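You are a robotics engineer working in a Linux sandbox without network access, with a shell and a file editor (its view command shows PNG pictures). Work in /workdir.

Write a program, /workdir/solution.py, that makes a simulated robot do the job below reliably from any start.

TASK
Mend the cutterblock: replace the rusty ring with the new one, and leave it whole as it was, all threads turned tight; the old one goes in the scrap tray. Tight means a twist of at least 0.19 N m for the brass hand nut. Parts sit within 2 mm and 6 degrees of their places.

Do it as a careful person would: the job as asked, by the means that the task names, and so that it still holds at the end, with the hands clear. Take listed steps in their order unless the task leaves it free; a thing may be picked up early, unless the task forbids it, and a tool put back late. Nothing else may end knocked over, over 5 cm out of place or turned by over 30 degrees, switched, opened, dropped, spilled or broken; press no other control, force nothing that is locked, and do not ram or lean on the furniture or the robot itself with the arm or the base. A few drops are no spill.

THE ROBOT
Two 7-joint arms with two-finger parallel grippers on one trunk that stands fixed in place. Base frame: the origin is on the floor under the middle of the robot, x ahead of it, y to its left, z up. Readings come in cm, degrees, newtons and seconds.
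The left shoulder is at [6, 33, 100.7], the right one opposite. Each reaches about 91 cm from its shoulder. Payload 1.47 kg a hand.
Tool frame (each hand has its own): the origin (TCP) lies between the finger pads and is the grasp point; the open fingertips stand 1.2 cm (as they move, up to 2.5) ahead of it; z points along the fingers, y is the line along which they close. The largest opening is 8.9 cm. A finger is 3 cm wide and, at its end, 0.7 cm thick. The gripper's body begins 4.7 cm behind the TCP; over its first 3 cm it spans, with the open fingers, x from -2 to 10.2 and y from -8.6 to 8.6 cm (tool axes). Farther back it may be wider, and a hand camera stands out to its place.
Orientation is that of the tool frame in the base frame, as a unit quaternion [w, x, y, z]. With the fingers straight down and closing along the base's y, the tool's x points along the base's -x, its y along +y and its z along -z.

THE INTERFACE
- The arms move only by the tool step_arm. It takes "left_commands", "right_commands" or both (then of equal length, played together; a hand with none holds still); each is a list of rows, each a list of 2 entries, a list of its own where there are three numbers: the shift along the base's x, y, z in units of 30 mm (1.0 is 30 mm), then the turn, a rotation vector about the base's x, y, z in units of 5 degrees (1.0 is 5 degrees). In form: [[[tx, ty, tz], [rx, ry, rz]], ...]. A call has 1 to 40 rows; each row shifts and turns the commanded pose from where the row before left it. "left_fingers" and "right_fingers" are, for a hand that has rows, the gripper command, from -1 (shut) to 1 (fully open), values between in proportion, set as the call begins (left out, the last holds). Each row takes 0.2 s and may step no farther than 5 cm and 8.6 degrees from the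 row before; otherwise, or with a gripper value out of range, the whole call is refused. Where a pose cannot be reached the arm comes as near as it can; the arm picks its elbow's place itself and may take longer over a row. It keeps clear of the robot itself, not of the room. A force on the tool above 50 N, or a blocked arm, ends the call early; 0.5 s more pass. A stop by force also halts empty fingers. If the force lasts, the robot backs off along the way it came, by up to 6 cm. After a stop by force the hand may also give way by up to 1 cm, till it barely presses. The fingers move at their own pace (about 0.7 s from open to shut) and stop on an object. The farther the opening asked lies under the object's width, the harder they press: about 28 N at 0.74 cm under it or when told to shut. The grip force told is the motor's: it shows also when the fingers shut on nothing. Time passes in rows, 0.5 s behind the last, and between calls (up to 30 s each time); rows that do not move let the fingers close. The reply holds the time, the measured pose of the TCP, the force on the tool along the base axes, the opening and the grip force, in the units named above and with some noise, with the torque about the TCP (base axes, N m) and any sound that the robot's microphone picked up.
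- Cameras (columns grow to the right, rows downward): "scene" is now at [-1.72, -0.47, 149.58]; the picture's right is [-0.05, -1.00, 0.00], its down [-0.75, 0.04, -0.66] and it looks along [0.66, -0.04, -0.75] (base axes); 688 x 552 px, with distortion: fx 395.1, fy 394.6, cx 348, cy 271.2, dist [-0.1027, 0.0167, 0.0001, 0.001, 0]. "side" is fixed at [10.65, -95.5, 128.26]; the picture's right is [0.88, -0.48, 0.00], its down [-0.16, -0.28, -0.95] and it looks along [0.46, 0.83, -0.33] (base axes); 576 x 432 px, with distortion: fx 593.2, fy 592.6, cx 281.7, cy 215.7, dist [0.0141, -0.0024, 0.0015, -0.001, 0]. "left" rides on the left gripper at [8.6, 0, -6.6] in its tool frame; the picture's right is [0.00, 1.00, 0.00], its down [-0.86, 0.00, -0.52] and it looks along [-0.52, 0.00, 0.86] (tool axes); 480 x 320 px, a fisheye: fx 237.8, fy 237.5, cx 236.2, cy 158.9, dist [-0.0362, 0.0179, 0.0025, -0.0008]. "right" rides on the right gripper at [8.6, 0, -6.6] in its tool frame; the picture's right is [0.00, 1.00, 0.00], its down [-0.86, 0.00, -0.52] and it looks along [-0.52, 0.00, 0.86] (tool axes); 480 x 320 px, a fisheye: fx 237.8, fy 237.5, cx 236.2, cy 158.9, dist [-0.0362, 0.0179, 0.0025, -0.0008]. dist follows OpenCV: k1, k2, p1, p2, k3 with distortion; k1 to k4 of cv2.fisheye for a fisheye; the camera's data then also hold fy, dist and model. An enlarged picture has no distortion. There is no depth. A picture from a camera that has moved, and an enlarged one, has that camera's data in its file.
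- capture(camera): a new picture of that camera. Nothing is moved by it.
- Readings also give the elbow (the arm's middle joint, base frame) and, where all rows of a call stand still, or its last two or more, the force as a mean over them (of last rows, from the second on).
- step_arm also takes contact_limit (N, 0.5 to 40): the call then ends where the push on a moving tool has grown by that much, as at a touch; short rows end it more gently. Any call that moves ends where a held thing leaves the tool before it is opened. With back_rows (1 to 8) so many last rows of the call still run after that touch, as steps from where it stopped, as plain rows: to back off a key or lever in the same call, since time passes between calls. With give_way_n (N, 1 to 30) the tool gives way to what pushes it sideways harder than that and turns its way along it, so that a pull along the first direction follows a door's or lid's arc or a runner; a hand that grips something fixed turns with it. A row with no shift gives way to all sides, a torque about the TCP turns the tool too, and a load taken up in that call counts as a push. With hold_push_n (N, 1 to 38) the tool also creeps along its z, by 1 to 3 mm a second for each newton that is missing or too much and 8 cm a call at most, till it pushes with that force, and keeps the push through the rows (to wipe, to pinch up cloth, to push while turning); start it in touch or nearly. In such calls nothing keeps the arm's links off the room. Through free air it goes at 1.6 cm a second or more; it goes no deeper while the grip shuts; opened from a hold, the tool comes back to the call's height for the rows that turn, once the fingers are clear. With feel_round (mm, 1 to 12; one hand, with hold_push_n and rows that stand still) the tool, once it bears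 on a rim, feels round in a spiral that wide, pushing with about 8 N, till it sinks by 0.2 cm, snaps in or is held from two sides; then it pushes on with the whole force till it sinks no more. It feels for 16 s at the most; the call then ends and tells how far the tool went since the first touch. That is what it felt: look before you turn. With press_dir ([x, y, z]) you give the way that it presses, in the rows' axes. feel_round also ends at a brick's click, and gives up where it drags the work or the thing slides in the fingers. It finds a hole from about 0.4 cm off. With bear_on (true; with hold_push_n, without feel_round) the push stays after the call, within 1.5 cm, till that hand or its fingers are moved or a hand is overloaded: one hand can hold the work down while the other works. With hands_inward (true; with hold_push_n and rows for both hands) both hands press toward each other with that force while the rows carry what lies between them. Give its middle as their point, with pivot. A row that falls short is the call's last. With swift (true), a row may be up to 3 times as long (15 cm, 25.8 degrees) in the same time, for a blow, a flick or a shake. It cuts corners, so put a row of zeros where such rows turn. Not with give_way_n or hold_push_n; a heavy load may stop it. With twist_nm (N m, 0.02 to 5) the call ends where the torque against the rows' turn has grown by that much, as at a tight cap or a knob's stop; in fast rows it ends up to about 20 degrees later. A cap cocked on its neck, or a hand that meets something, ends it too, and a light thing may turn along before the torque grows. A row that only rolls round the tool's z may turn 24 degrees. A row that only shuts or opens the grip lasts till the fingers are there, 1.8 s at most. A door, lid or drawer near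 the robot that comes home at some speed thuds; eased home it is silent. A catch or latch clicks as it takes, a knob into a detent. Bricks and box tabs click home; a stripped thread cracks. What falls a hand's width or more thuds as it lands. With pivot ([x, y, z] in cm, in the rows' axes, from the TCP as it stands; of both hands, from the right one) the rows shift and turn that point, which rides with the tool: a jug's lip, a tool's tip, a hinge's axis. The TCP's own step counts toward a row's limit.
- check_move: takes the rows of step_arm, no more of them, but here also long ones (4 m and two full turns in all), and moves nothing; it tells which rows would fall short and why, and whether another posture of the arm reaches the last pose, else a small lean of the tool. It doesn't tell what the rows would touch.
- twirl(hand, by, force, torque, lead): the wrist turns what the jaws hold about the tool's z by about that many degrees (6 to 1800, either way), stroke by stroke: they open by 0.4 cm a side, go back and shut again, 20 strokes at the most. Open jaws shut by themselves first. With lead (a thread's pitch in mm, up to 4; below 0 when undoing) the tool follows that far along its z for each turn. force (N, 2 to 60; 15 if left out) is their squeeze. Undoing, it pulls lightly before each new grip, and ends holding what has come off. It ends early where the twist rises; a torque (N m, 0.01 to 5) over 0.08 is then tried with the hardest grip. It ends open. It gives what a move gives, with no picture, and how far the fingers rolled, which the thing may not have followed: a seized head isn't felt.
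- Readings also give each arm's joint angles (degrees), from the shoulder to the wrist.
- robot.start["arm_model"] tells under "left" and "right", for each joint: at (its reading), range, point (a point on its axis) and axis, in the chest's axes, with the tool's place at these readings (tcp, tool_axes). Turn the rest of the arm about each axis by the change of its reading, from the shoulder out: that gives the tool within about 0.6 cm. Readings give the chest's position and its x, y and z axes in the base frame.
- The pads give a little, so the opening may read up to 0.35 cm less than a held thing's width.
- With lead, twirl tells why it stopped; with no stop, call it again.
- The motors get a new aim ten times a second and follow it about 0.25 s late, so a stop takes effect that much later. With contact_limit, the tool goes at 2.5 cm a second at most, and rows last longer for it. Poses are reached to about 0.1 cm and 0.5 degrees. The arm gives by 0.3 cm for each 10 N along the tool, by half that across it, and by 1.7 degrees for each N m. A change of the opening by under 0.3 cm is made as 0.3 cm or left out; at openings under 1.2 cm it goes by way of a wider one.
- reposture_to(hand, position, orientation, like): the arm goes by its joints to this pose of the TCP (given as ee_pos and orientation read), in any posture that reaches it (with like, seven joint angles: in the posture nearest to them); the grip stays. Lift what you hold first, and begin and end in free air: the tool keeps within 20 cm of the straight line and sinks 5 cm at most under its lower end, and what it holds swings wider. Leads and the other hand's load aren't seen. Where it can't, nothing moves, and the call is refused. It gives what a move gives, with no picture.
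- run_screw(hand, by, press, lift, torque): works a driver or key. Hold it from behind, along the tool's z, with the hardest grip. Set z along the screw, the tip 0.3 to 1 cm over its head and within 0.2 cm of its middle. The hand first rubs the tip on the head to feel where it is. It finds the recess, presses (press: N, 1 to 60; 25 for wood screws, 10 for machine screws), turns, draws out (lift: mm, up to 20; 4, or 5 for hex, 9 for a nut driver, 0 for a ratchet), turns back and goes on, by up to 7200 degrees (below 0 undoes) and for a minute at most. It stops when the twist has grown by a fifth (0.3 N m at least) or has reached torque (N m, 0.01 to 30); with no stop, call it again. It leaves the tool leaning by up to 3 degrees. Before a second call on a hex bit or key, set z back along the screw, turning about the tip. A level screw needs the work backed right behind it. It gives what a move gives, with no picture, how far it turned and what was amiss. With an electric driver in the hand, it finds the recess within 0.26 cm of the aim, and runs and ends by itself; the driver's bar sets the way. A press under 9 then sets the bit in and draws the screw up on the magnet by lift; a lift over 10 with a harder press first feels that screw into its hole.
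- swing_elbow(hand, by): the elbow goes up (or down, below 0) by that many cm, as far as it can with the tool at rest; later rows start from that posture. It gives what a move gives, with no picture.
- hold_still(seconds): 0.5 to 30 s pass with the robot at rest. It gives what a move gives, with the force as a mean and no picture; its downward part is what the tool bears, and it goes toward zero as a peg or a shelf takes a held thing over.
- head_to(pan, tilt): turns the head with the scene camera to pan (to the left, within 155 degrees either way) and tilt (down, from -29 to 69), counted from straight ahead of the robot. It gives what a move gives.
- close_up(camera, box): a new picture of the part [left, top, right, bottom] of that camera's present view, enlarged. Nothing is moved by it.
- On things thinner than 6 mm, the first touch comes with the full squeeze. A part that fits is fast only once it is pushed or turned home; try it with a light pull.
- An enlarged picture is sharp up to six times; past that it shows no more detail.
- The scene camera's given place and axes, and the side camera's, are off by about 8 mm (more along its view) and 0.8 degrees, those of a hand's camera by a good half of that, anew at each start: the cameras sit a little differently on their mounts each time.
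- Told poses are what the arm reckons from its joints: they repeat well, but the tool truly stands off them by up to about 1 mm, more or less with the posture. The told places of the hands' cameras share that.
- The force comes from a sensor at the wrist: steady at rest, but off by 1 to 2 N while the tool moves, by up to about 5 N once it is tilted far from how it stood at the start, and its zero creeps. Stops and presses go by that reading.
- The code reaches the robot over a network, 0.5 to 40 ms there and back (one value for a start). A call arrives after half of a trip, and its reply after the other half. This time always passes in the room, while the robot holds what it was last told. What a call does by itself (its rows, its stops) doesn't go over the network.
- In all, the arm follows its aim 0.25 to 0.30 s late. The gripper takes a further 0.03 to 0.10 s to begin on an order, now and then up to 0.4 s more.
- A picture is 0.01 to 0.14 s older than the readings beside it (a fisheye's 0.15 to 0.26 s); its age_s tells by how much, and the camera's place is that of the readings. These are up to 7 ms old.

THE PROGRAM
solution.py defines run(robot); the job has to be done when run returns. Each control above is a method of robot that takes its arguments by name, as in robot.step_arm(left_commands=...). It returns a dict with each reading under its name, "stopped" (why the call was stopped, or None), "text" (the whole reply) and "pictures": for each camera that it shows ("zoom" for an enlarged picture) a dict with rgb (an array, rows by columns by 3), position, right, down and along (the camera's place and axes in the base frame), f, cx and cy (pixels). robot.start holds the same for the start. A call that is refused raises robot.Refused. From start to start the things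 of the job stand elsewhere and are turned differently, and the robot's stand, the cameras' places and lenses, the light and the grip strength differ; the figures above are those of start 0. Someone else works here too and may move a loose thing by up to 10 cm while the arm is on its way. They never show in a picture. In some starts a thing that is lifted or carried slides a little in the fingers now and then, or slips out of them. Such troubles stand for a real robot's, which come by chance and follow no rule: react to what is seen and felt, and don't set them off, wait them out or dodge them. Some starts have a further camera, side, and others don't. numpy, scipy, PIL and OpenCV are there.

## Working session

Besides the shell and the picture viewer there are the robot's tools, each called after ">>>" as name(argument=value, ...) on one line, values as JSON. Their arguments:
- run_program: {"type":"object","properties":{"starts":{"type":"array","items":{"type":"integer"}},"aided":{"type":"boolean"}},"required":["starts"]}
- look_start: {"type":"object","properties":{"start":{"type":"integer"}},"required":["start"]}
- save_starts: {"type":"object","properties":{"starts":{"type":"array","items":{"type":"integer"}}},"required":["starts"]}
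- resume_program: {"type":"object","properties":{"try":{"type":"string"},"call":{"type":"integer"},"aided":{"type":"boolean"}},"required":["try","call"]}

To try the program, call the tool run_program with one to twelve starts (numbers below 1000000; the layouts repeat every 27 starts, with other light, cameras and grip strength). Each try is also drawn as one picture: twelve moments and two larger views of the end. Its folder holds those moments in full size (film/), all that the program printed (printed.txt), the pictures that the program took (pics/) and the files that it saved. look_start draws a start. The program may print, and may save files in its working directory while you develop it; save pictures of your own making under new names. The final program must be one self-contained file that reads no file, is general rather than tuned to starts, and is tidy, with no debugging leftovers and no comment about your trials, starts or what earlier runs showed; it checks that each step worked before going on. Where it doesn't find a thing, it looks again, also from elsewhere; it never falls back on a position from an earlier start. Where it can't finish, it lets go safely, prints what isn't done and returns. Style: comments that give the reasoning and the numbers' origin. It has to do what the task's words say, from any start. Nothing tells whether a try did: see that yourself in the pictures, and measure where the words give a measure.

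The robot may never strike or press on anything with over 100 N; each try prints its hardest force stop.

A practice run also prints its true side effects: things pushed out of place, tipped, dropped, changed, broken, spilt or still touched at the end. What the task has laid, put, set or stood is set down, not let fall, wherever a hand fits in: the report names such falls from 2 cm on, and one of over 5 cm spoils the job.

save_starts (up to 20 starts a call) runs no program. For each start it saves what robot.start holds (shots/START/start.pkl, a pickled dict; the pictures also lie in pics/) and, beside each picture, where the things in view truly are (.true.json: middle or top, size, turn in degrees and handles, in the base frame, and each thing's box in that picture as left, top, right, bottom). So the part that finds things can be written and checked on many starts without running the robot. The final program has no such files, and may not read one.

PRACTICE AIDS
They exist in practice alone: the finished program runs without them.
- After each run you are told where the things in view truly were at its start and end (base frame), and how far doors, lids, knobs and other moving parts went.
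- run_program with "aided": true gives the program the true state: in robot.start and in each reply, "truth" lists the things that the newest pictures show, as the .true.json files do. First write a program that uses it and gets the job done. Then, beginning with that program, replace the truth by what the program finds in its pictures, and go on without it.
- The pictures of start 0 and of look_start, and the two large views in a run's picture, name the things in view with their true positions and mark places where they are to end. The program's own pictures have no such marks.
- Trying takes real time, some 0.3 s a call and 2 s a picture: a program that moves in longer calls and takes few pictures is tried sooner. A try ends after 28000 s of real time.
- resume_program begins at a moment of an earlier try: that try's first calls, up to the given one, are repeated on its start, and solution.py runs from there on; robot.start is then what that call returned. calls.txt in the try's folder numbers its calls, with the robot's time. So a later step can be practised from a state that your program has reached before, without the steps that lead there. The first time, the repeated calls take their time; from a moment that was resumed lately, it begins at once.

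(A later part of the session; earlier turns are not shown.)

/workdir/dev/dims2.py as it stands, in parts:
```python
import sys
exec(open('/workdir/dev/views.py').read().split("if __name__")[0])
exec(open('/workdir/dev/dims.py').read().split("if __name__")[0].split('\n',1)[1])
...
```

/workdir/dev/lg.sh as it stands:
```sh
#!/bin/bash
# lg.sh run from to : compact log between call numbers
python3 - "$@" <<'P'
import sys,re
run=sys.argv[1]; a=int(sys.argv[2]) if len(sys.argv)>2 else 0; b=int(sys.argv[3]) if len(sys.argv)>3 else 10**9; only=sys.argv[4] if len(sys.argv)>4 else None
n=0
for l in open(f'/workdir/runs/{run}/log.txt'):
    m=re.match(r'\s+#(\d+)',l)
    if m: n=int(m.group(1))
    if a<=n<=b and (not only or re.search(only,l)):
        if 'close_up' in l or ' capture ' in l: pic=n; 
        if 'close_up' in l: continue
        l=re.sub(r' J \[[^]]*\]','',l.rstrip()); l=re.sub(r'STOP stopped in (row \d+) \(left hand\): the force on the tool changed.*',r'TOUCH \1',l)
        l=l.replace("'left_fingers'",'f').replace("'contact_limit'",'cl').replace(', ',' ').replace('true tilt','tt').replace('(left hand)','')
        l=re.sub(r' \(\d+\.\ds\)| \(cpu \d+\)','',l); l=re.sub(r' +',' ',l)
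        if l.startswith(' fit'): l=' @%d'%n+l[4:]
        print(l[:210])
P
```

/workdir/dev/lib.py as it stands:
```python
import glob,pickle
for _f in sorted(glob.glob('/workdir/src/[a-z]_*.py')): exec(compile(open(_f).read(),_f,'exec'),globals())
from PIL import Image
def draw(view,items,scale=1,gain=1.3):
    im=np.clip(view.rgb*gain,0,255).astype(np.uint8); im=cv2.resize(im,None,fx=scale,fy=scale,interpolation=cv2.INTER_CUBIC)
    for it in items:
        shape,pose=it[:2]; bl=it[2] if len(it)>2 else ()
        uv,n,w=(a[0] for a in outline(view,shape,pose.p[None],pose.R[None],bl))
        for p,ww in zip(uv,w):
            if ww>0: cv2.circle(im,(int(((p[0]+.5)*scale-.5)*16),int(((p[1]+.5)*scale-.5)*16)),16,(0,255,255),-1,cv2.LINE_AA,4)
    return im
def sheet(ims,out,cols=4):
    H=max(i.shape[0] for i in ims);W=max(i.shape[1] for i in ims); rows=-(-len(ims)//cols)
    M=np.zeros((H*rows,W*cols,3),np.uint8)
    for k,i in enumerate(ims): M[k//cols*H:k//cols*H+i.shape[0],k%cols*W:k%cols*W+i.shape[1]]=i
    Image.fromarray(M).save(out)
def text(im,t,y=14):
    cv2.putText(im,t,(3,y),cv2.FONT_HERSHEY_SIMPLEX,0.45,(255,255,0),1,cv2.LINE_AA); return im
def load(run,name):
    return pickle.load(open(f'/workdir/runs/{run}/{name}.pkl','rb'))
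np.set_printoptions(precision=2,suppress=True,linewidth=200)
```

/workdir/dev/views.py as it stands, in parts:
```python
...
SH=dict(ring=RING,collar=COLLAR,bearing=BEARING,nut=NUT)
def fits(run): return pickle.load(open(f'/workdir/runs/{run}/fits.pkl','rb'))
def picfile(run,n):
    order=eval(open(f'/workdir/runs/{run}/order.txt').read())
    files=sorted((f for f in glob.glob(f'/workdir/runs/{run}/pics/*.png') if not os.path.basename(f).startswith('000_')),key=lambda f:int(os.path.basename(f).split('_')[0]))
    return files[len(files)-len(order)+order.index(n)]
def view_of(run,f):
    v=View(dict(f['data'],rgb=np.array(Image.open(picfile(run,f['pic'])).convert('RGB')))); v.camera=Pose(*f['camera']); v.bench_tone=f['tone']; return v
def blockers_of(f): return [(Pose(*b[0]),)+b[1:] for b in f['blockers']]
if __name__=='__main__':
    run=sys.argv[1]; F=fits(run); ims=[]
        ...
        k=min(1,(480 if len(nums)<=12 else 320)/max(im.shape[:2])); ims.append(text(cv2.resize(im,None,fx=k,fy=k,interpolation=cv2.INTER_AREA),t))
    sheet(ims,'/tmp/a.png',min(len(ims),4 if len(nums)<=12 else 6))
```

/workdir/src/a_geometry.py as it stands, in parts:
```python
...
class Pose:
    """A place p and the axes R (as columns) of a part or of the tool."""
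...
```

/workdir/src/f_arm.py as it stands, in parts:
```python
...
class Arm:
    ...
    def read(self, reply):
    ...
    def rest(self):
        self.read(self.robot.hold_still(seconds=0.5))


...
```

>>> run_program(starts=[3,10,14,16,20,25], aided=true)

```text
start 3: the program ran to its end; ended at 556 s after 383 calls; force stops 0; side effects: none; picture: runs/018_start3/film.png
truly, at the start (base frame, cm): ring middle [74.5, 27.0, 77.1], turned -70.0 degrees; ring middle [74.5, 27.0, 78.5], turned -50.0 degrees; ring middle [74.5, 27.0, 79.9], turned -30.0 degrees; ring middle [74.5, 27.0, 81.3], turned -10.0 degrees; ring middle [60.5, 10.8, 74.9], turned 100.0 degrees; ring middle [74.5, 27.0, 84.1], turned 30.0 degrees; top collar middle [74.5, 27.0, 85.2], turned 50.0 degrees; guide bearing middle [74.5, 27.0, 86.5], turned -90.0 degrees; brass hand nut middle [74.5, 27.0, 88.1], turned -90.0 degrees; rusty ring middle [74.5, 27.0, 82.7], turned 10.0 degrees; scrap tray top [77.3, -3.0, 74.4], turned -110.0 degrees; scrap tray middle [77.3, -3.0, 75.2], turned -110.0 degrees
truly, at the end (base frame, cm): ring middle [74.5, 27.0, 77.1], turned -70.0 degrees; ring middle [74.5, 27.0, 78.5], turned -50.0 degrees; ring middle [74.5, 27.0, 79.9], turned -30.0 degrees; ring middle [74.5, 27.0, 81.3], turned -10.0 degrees; ring middle [74.5, 27.0, 82.7], turned 10.0 degrees; ring middle [74.5, 27.0, 84.1], turned 31.0 degrees; top collar middle [74.5, 27.0, 85.2], turned 51.0 degrees; guide bearing middle [74.5, 27.0, 86.5], turned -90.0 degrees; brass hand nut middle [74.5, 27.0, 88.2], turned 137.0 degrees; rusty ring middle [77.2, -2.8, 75.3], turned -22.0 degrees; scrap tray top [77.3, -3.0, 74.4], turned -110.0 degrees; setting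 stand middle [74.5, 27.0, 81.2], turned -90.0 degrees; grooved post middle [63.5, -45.5, 82.3], turned -90.0 degrees; grooved post middle [63.5, -50.5, 82.3], turned 0.0 degrees
[180 259s] Trying again: the scrap tray has been moved
[187 266s] Trying again: the rusty ring has slid in the fingers
[383 556s] The cutterblock is mended.
calls 383 robot 556 s real 728 s cpu 37 s

start 10: the program ran to its end; ended at 535 s after 367 calls; force stops 0; side effects: none; picture: runs/018_start10/film.png
truly, at the start (base frame, cm): ring middle [69.5, 22.0, 77.1], turned -70.0 degrees; ring middle [69.5, 22.0, 78.5], turned -50.0 degrees; ring middle [69.5, 22.0, 79.9], turned -30.0 degrees; ring middle [69.5, 22.0, 81.3], turned -10.0 degrees; ring middle [82.1, 8.6, 74.9], turned -108.0 degrees; ring middle [69.5, 22.0, 84.1], turned 30.0 degrees; top collar middle [69.5, 22.0, 85.2], turned 50.0 degrees; guide bearing middle [69.5, 22.0, 86.5], turned -90.0 degrees; brass hand nut middle [69.5, 22.0, 88.1], turned -90.0 degrees; rusty ring middle [69.5, 22.0, 82.7], turned 10.0 degrees; scrap tray top [66.3, 2.9, 74.4], turned -99.0 degrees
truly, at the end (base frame, cm): ring middle [69.5, 22.0, 77.1], turned -70.0 degrees; ring middle [69.5, 22.0, 78.5], turned -50.0 degrees; ring middle [69.5, 22.0, 79.9], turned -30.0 degrees; ring middle [69.5, 22.0, 81.3], turned -10.0 degrees; ring middle [69.5, 22.0, 82.7], turned -170.0 degrees; ring middle [69.5, 22.0, 84.1], turned 31.0 degrees; top collar middle [69.5, 22.0, 85.2], turned 50.0 degrees; guide bearing middle [69.5, 22.0, 86.5], turned -96.0 degrees; brass hand nut middle [69.5, 22.0, 88.2], turned 146.0 degrees; rusty ring middle [66.6, 3.3, 75.3], turned -57.0 degrees; scrap tray top [66.3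, 2.9, 74.4], turned -99.0 degrees; setting stand middle [69.5, 22.0, 81.2], turned -90.0 degrees; grooved post middle [58.5, -50.5, 82.3], turned -90.0 degrees; grooved post middle [58.5, -55.5, 82.3], turned 0.0 degrees; grooved post middle [58.5, -60.5, 82.3], turned 90.0 degrees
[259 374s] Trying again: the collar stops short of its seat
[367 535s] The cutterblock is mended.
calls 367 robot 535 s real 724 s cpu 36 s

start 14: the program ran to its end; ended at 356 s after 253 calls; force stops 0; side effects: none; picture: runs/018_start14/film.png
truly, at the start (base frame, cm): ring middle [74.5, 22.0, 77.1], turned -70.0 degrees; ring middle [74.5, 22.0, 78.5], turned -50.0 degrees; ring middle [74.5, 22.0, 79.9], turned -30.0 degrees; ring middle [74.5, 22.0, 81.3], turned -10.0 degrees; ring middle [68.6, 7.6, 74.9], turned 164.0 degrees; ring middle [74.5, 22.0, 84.1], turned 30.0 degrees; top collar middle [74.5, 22.0, 85.2], turned 50.0 degrees; guide bearing middle [74.5, 22.0, 86.5], turned -90.0 degrees; brass hand nut middle [74.5, 22.0, 88.1], turned -90.0 degrees; rusty ring middle [74.5, 22.0, 82.7], turned 10.0 degrees; scrap tray top [74.9, -6.3, 74.4], turned -73.0 degrees; scrap tray middle [74.9, -6.3, 75.2], turned -73.0 degrees
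truly, at the end (base frame, cm): ring middle [74.5, 22.0, 77.1], turned -70.0 degrees; ring middle [74.5, 22.0, 78.5], turned -50.0 degrees; ring middle [74.5, 22.0, 79.9], turned -30.0 degrees; ring middle [74.5, 22.0, 81.3], turned -10.0 degrees; ring middle [68.6, 7.6, 74.9], turned 164.0 degrees; ring middle [59.6, 27.9, 74.9], turned 30.0 degrees; top collar middle [60.1, 13.4, 74.6], turned 35.0 degrees; guide bearing middle [66.1, 47.5, 74.7], turned -71.0 degrees; brass hand nut middle [63.6, 36.4, 74.8], turned 78.0 degrees; rusty ring middle [64.1, 61.4, 74.9], turned 76.0 degrees; scrap tray top [74.9, -6.3, 74.4], turned -73.0 degrees; setting stand middle [74.5, 22.0, 81.2], turned -90.0 degrees; grooved post middle [63.5, -50.5, 82.3], turned -90.0 degrees
[184 261s] Trying again: the scrap tray has been moved
[192 271s] Trying again: the scrap tray has been moved
[200 282s] Trying again: the scrap tray has been moved
[208 293s] Trying again: the scrap tray has been moved
[216 303s] Trying again: the scrap tray has been moved
[224 313s] Trying again: the scrap tray has been moved
[232 324s] Trying again: the scrap tray has been moved
[240 334s] Trying again: the scrap tray has been moved
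[241 335s] Stopped: the same step failed again and again
[253 356s] Not done: lay the rusty ring in the scrap tray; put the new ring and the other parts on; tighten the nut
calls 253 robot 356 s real 448 s cpu 28 s

start 16: the program ran to its end; ended at 535 s after 355 calls; force stops 0; side effects: none; picture: runs/018_start16/film.png
truly, at the start (base frame, cm): ring middle [69.5, 7.0, 77.1], turned -70.0 degrees; ring middle [69.5, 7.0, 78.5], turned -50.0 degrees; ring middle [69.5, 7.0, 79.9], turned -30.0 degrees; ring middle [69.5, 7.0, 81.3], turned -10.0 degrees; ring middle [75.8, -6.1, 74.9], turned 172.0 degrees; ring middle [69.5, 7.0, 84.1], turned 30.0 degrees; top collar middle [69.5, 7.0, 85.2], turned 50.0 degrees; guide bearing middle [69.5, 7.0, 86.5], turned -90.0 degrees; brass hand nut middle [69.5, 7.0, 88.1], turned -90.0 degrees; rusty ring middle [69.5, 7.0, 82.7], turned 10.0 degrees; scrap tray top [60.5, -12.7, 74.4], turned -165.0 degrees; scrap tray middle [60.5, -12.7, 75.2], turned -165.0 degrees; setting stand middle [69.5, 7.0, 81.2], turned -90.0 degrees
truly, at the end (base frame, cm): ring middle [69.5, 7.0, 77.1], turned -70.0 degrees; ring middle [69.5, 7.0, 78.5], turned -50.0 degrees; ring middle [69.5, 7.0, 79.9], turned -30.0 degrees; ring middle [69.5, 7.0, 81.3], turned -10.0 degrees; ring middle [69.5, 7.0, 82.7], turned -170.0 degrees; ring middle [69.5, 7.0, 84.1], turned 29.0 degrees; top collar middle [69.5, 7.0, 85.2], turned 49.0 degrees; guide bearing middle [69.5, 7.0, 86.5], turned -88.0 degrees; brass hand nut middle [69.5, 7.0, 88.2], turned 45.0 degrees; rusty ring middle [60.5, -12.5, 75.3], turned -50.0 degrees; scrap tray top [60.5, -12.7, 74.4], turned -165.0 degrees
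[355 535s] The cutterblock is mended.
calls 355 robot 535 s real 743 s cpu 35 s

start 20: the program ran to its end; ended at 570 s after 380 calls; force stops 0; side effects: none; picture: runs/018_start20/film.png
truly, at the start (base frame, cm): ring middle [69.5, 17.0, 77.1], turned -70.0 degrees; ring middle [69.5, 17.0, 78.5], turned -50.0 degrees; ring middle [69.5, 17.0, 79.9], turned -30.0 degrees; ring middle [69.5, 17.0, 81.3], turned -10.0 degrees; ring middle [75.9, 0.3, 74.9], turned 77.0 degrees; ring middle [69.5, 17.0, 84.1], turned 30.0 degrees; top collar middle [69.5, 17.0, 85.2], turned 50.0 degrees; guide bearing middle [69.5, 17.0, 86.5], turned -90.0 degrees; brass hand nut middle [69.5, 17.0, 88.1], turned -90.0 degrees; rusty ring middle [69.5, 17.0, 82.7], turned 10.0 degrees; scrap tray top [59.6, -10.6, 74.4], turned -77.0 degrees; scrap tray middle [59.6, -10.6, 75.2], turned -77.0 degrees
truly, at the end (base frame, cm): ring middle [69.5, 17.0, 77.1], turned -70.0 degrees; ring middle [69.5, 17.0, 78.5], turned -50.0 degrees; ring middle [69.5, 17.0, 79.9], turned -30.0 degrees; ring middle [69.5, 17.0, 81.3], turned -10.0 degrees; ring middle [69.5, 17.0, 82.7], turned 10.0 degrees; ring middle [69.5, 17.0, 84.1], turned 30.0 degrees; top collar middle [69.5, 17.0, 85.2], turned 50.0 degrees; guide bearing middle [69.5, 17.0, 86.5], turned -93.0 degrees; brass hand nut middle [69.5, 17.0, 88.2], turned 42.0 degrees; rusty ring middle [59.4, -10.5, 75.3], turned -34.0 degrees; scrap tray top [59.6, -10.6, 74.4], turned -77.0 degrees; setting stand middle [69.5, 17.0, 81.2], turned -90.0 degrees; grooved post middle [58.5, -55.5, 82.3], turned -90.0 degrees; grooved post middle [58.5, -60.5, 82.3], turned 0.0 degrees
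[95 143s] Trying again: the nut slipped out of the fingers
[139 203s] Trying again: the collar slipped out of the fingers
[225 327s] Trying again: the new ring slipped out of the fingers
[380 570s] The cutterblock is mended.
calls 380 robot 570 s real 767 s cpu 44 s

start 25: the program ran to its end; ended at 366 s after 248 calls; force stops 0; side effects: none; picture: runs/018_start25/film.png
truly, at the start (base frame, cm): ring middle [74.5, 22.0, 77.1], turned -70.0 degrees; ring middle [74.5, 22.0, 78.5], turned -50.0 degrees; ring middle [74.5, 22.0, 79.9], turned -30.0 degrees; ring middle [74.5, 22.0, 81.3], turned -10.0 degrees; ring middle [70.7, 6.6, 74.9], turned 125.0 degrees; ring middle [74.5, 22.0, 84.1], turned 30.0 degrees; top collar middle [74.5, 22.0, 85.2], turned 50.0 degrees; guide bearing middle [74.5, 22.0, 86.5], turned -90.0 degrees; brass hand nut middle [74.5, 22.0, 88.1], turned -90.0 degrees; rusty ring middle [74.5, 22.0, 82.7], turned 10.0 degrees; scrap tray top [81.3, -8.2, 74.4], turned -83.0 degrees
truly, at the end (base frame, cm): ring middle [74.5, 22.0, 77.1], turned -70.0 degrees; ring middle [74.5, 22.0, 78.5], turned -50.0 degrees; ring middle [74.5, 22.0, 79.9], turned -30.0 degrees; ring middle [74.5, 22.0, 81.3], turned -10.0 degrees; ring middle [70.7, 6.6, 74.9], turned 125.0 degrees; ring middle [59.7, 28.0, 74.9], turned 29.0 degrees; top collar middle [66.1, 47.4, 74.6], turned 68.0 degrees; guide bearing middle [60.5, 11.0, 74.7], turned -107.0 degrees; brass hand nut middle [63.7, 36.5, 74.8], turned 77.0 degrees; rusty ring middle [63.6, 61.0, 74.9], turned 61.0 degrees; scrap tray top [81.3, -8.2, 74.4], turned -83.0 degrees; setting stand middle [74.5, 22.0, 81.2], turned -90.0 degrees; grooved post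 middle [63.5, -50.5, 82.3], turned -90.0 degrees
[179 261s] Trying again: the scrap tray has been moved
[187 272s] Trying again: the scrap tray has been moved
[195 284s] Trying again: the scrap tray has been moved
[203 296s] Trying again: the scrap tray has been moved
[211 308s] Trying again: the scrap tray has been moved
[219 320s] Trying again: the scrap tray has been moved
[227 332s] Trying again: the scrap tray has been moved
[235 344s] Trying again: the scrap tray has been moved
[236 345s] Stopped: the same step failed again and again
[248 366s] Not done: lay the rusty ring in the scrap tray; put the new ring and the other parts on; tighten the nut
calls 248 robot 366 s real 441 s cpu 27 s
```

```bash
cd /workdir; dev/lg.sh 018_start14 168 192 | cut -c1-170; dev/lg.sh 018_start3 168 205 | cut -c1-170;  dev/lg.sh 018_start10 248 275 | cut -c1-170; dev/lg.sh 018_start25 160 180 | cut -c1-170
```

```text
 #168 capture left []
 @168_box q 0.94 [74.59 -5.98 73.93] yaw 106 [([74.9 -6.3 74.4] -73.0)]
PICK rusty ring 25 True
 #170 242s 13 {f: 0.6} [74.87 22.04 88.16] F [0.0 0.2 -0.1] T [-0.03 -0.01 0.02] w 7.07
 @172 inspect ring q 0.80 [74.47 21.96 82.38] yaw 29.8 tilt 0.7 | err [-0.03 -0.04 -0.12] yaw -0.2 tt 0 rusty ring
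 #174 244s 2 [74.79 22.13 88.08] F [0.0 0.2 0.0] T [-0.04 -0.01 0.01] w 7.07
 #175 247s 9 {cl: 6} [74.73 22.04 84.65] F [0.0 0.0 0.0] T [-0.01 -0.01 0.01] w 7.07
 #176 248s 1 {f: -1.0} [74.73 22.12 84.65] F [-0.8 2.4 -0.2] T [0.09 -0.04 0.0] w 5.81
 #177 252s 16 {cl: 12} [74.75 21.99 92.41] F [-0.1 0.0 -2.5] T [0.0 -0.03 0.01] w 5.81
 #179 255s 14 [74.84 -5.97 81.64] F [0.0 -0.3 -2.2] T [0.02 -0.02 0.04] w 5.81
 #181 capture left []
FIND_TRAY
 #182 260s 13 [60.94 0.18 92.95] F [-0.1 -0.2 -2.3] T [0.05 -0.04 0.02] w 5.81
 #184 capture left []
 @184_box q 0.91 [74.59 -5.87 73.93] yaw 106 [([74.9 -6.3 74.4] -73.0)]
!!!! Trying again: the scrap tray has been moved
BACK_OFF
 #185 262s 1 {cl: 12} [60.95 0.17 92.95] F [0.1 -0.2 -2.4] T [0.04 -0.01 0.02] w 5.81
SCRAP rusty ring
 #187 266s 14 [74.89 -5.84 81.77] F [-0.1 -0.2 -2.4] T [0.01 -0.04 0.03] w 5.81
 #189 capture left []
FIND_TRAY
 #190 270s 14 [61.06 0.22 92.99] F [-0.1 -0.1 -2.4] T [0.03 -0.05 0.02] w 5.81
 #192 capture left []
 @192_box q 0.98 [75.04 -6.31 73.93] yaw 106 [([74.9 -6.3 74.4] -73.0)]
!!!! Trying again: the scrap tray has been moved
BACK_OFF
 @168 inspect ring q 0.63 [74.43 26.99 82.5 ] yaw 30.1 tilt 9.9 | err [-0.04 0.02 0. ] yaw 0.1 tt 0 rusty ring
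 #170 242s 3 [75.06 27.35 88.19] F [0.1 1.8 -0.2] T [-0.26 0.02 -0.07] w 7.08
 #171 245s 9 {cl: 6} [75.07 27.37 84.6] F [0.0 1.9 -0.3] T [-0.28 0.0 -0.07] w 7.08
 #172 246s 1 {f: -1.0} [75.06 27.37 84.59] F [0.0 2.0 -0.2] T [-0.29 0.0 -0.08] w 5.83
 #173 250s 16 {cl: 12} [75.05 27.39 92.46] F [0.0 1.9 -2.9] T [-0.27 -0.03 -0.07] w 5.83
 #175 254s 15 [77.34 -2.63 81.72] F [0.0 2.7 -3.1] T [-0.38 -0.06 -0.16] w 5.83
 #177 capture left []
FIND_TRAY
 #178 258s 14 [62.58 3.13 93.03] F [0.3 0.1 -2.1] T [0.01 0.04 -0.02] w 5.83
 #180 capture left []
 @180_box q 0.93 [77.04 -2.68 73.99] yaw 70 [([77.3 -3.0 74.4] -110.0)]
!!!! Trying again: the scrap tray has been moved
BACK_OFF
 #181 261s 1 {cl: 12} [62.58 3.13 93.02] F [0.3 -0.1 -2.0] T [0.03 0.04 -0.01] w 5.83
SCRAP rusty ring
 #183 264s 15 [77.38 -2.77 81.73] F [-0.1 2.7 -3.1] T [-0.38 -0.07 -0.15] w 5.83
 #185 capture left []
 @187 measure_grip ring q 0.88 [76.95 -2.76 79.49] yaw -1.0 tilt 9.6 | err [-0.08 -0.07 -0.01] yaw 0.0 tt 10 rusty ring
!!!! Trying again: the rusty ring has slid in the fingers
BACK_OFF
 #188 268s 1 {cl: 12} [77.37 -2.77 81.72] F [-0.1 2.7 -3.0] T [-0.38 -0.07 -0.15] w 5.83
SCRAP rusty ring
 @190 measure_grip ring q 0.89 [76.94 -2.76 79.46] yaw -0.8 tilt 9.4 | err [-0.1 -0.07 -0.04] yaw 0.2 tt 10 rusty ring
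SET_DOWN (0 180 90)
 #192 272s 10 [62.29 -1.47 82.86] F [0.2 1.8 -2.5] T [-0.27 0.01 -0.07] w 5.83
 #194 capture left []
 @196 measure_grip ring q 0.87 [61.53 -1.47 80.74] yaw -6.9 tilt 0.3 | err [-0.07 -0.07 -0.06] yaw 0.1 tt 0 rusty ring
 #197 278s 14 {cl: 5} [62.31 -1.5 77.54] F [0.2 1.9 -2.7] T [-0.3 -0.01 -0.07] w 5.83
 #198 280s 16 {cl: 5} [62.31 -1.52 76.79] F [0.1 1.9 -1.7] T [-0.24 0.05 -0.06] w 5.83 TOUCH row 11
 #199 281s 1 {f: 0.6} [62.32 -1.53 76.81] F [0.3 1.7 -0.3] T [-0.26 0.03 -0.06] w 7.08
 #200 282s 2 [62.31 -1.56 80.33] F [0.0 1.7 -0.6] T [-0.27 -0.01 -0.06] w 7.08
PICK rusty ring 25 True
 #202 284s 7 {f: 0.6} [61.83 -1.49 80.33] F [-0.1 2.6 -0.6] T [-0.37 -0.05 -0.14] w 7.08
 @204 inspect ring q 0.89 [61.51 -1.48 74.69] yaw -6.9 tilt 0.1 | err [-0.09 0.02 -0.01] yaw 0.1 tt 0 rusty ring
 @249 inspect collar q 0.96 [56.57 46.06 74.57] yaw 79.8 tilt 0.2 | err [ 0.07 0.06 -0.03] yaw 0.8 tt 0 top collar
 #251 359s 2 [56.62 46.0 80.09] F [-0.3 -0.3 0.3] T [0.03 -0.03 -0.02] w 6.32
 #252 361s 9 {cl: 6} [56.56 46.11 76.54] F [0.1 -0.3 -0.2] T [0.04 0.02 -0.01] w 6.32
 #253 363s 1 {f: -1.0} [56.54 46.11 76.56] F [0.0 -0.5 -0.2] T [0.06 -0.01 -0.01] w 4.93
 #254 364s 4 {cl: 12} [56.56 46.12 78.52] F [-0.3 -0.4 -1.4] T [0.06 -0.04 -0.01] w 4.93
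LINE_UP collar
 #255 368s 15 [69.53 22.17 92.06] F [-0.1 -0.7 -1.7] T [0.11 -0.01 -0.01] w 4.93
 @257 measure_grip collar q 0.89 [69.63 22.25 90.09] yaw 50.5 tilt 0.4 | err [ 0.03 0.15 -0.01] yaw 0.5 tt 0 top collar
 @257 measure_base ring q 0.77 [69.64 22.11 83.9 ] yaw 50.5 tilt 0.0 | err [0.14 0.11 0. ] yaw -0.5 tt 0 ring
 #258 370s 2 [69.55 21.97 92.11] F [-0.1 -0.5 -1.8] T [0.08 0.01 -0.02] w 4.93
 #259 374s 26 {cl: 7} [69.52 22.06 89.3] F [-1.1 0.1 -1.7] T [0.04 -0.03 -0.01] w 4.93 TOUCH row 17
!!!! Trying again: the collar stops short of its seat
BACK_OFF
 #260 376s 7 {cl: 12} [69.57 22.0 92.17] F [-0.2 -0.1 -1.8] T [0.01 -0.03 -0.01] w 4.93
PUT_ON collar
LINE_UP collar
 #261 378s 6 [69.53 22.05 92.1] F [-0.3 -0.4 -1.5] T [0.05 -0.04 0.0] w 4.93
 @263 measure_grip collar q 0.89 [69.66 22.11 90.11] yaw 50.1 tilt 1.4 | err [ 0.06 0.11 -0.09] yaw 0.1 tt 1 top collar
 @263 measure_base ring q 0.80 [69.64 22.11 83.9 ] yaw 50.4 tilt 0.0 | err [0.14 0.11 0. ] yaw -0.6 tt 0 ring
 #264 380s 2 [69.48 22.05 92.09] F [-0.1 -0.3 -1.4] T [0.03 0.0 -0.01] w 4.93
 #265 386s 26 {cl: 7} [69.5 22.08 87.17] F [-1.5 -0.5 2.7] T [0.13 0.04 0.0] w 4.93
 #266 388s 1 {f: 0.42} [69.5 22.08 87.16] F [-0.1 -0.5 -0.1] T [0.07 -0.01 0.0] w 6.29
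 #267 388s 2 [69.52 22.1 90.49] F [-0.3 -0.3 -0.2] T [0.05 -0.03 0.0] w 6.29
 @269 inspect collar q 0.90 [69.62 22.09 85.13] yaw 50.6 tilt 0.2 | err [ 0.12 0.09 -0.07] yaw 0.6 tt 0 top collar
== state 269
PUT_ON bearing
PICK bearing 0 False
 #271 393s 12 {f: 0.34} [56.61 34.52 80.08] F [-0.3 -0.7 -0.4] T [0.09 -0.04 0.0] w 5.95
 @273 inspect bearing q 0.95 [56.57 34.58 74.71] yaw 6.5 tilt 0.1 | err [0.07 0.08 0.01] yaw 0.0 tt 0 guide bearing
 #275 395s 2 [56.59 34.57 80.08] F [-0.4 -0.3 0.3] T [0.03 -0.06 -0.02] w 5.95
 @160 measure_base ring q 0.83 [74.4 21.97 82.51] yaw 30.2 tilt 0.0 | err [-0.1 -0.03 0.01] yaw 0.2 tt 0 rusty ring
== state 160
SCRAP rusty ring
FIND_TRAY
 #161 235s 14 {f: 1.0} [62.42 2.75 101.07] F [-0.1 0.1 -0.3] T [0.01 -0.02 0.0] w 8.88
 #163 capture left []
 @163_box q 0.97 [81.48 -7.99 74.01] yaw 97 [([81.3 -8.2 74.4] -83.0)]
PICK rusty ring 50 True
 #165 241s 14 {f: 0.6} [73.87 21.69 88.21] F [1.1 -0.3 0.4] T [0.04 0.15 0.09] w 7.08
 @167 inspect ring q 0.87 [74.45 21.93 82.48] yaw 30.2 tilt 1.4 | err [-0.05 -0.07 -0.02] yaw 0.2 tt 0 rusty ring
 #169 243s 2 [73.87 21.72 88.1] F [1.4 -0.1 0.4] T [0.02 0.18 0.07] w 7.08
 #170 246s 9 {cl: 6} [73.88 21.78 84.76] F [1.1 -0.4 0.5] T [0.05 0.17 0.09] w 7.08
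 #171 247s 1 {f: -1.0} [73.86 21.75 84.73] F [1.2 -0.3 0.4] T [0.09 0.16 0.07] w 5.8
 #172 251s 16 {cl: 12} [73.85 21.76 92.24] F [1.4 -0.1 -2.4] T [0.04 0.15 0.07] w 5.8
 #174 254s 15 [80.84 -7.88 81.79] F [0.7 -0.3 -1.9] T [0.07 0.12 0.01] w 5.8
 #176 capture left []
FIND_TRAY
 #177 260s 17 [61.67 1.38 93.05] F [-0.1 0.0 -2.5] T [0.06 -0.04 0.0] w 5.8
 #179 capture left []
 @179_box q 0.95 [81.15 -8.1 74.01] yaw 97 [([81.3 -8.2 74.4] -83.0)]
!!!! Trying again: the scrap tray has been moved
BACK_OFF
 #180 262s 1 {cl: 12} [61.67 1.38 93.04] F [0.0 0.0 -2.5] T [0.05 -0.02 0.0] w 5.8
SCRAP rusty ring
```

```bash
cd /workdir && cat > dev/multi.py <<'E'
"""multi.py run:pic run:pic ... [cols]"""
import sys
exec(open('/workdir/dev/views.py').read().split("if __name__")[0])
ims=[]; args=[a for a in sys.argv[1:] if ':' in a]; rest=[int(a) for a in sys.argv[1:] if ':' not in a]
cols=rest[0] if rest else 4; size=rest[1] if len(rest)>1 else 480
for a in args:
    run,ns=a.split(':'); run=run.replace('_','_start') if 'start' not in run else run; F=fits(run)
    for n in map(int,ns.split(',')):
        fs=[f for f in F if f['pic']==n]
        if fs:
            im=draw(view_of(run,fs[0]),[(SH[f['shape']],Pose(*f['pose']),blockers_of(f)) for f in fs],1,1.2); t=' '.join('%s %.2f'%(f['shape'],f['q']) for f in fs)
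        else: im=np.array(Image.open(picfile(run,n)).convert('RGB')); t=''
        k=min(1,size/max(im.shape[:2])); ims.append(text(cv2.resize(im,None,fx=k,fy=k,interpolation=cv2.INTER_AREA),'%s:%d %s'%(run.split('start')[1],n,t)))
sheet(ims,'/tmp/a.png',min(cols,len(ims)))
E
python3 dev/multi.py 018_3:168,177,185 018_14:181,184 018_25:176 3
```

```text
(no output)
```

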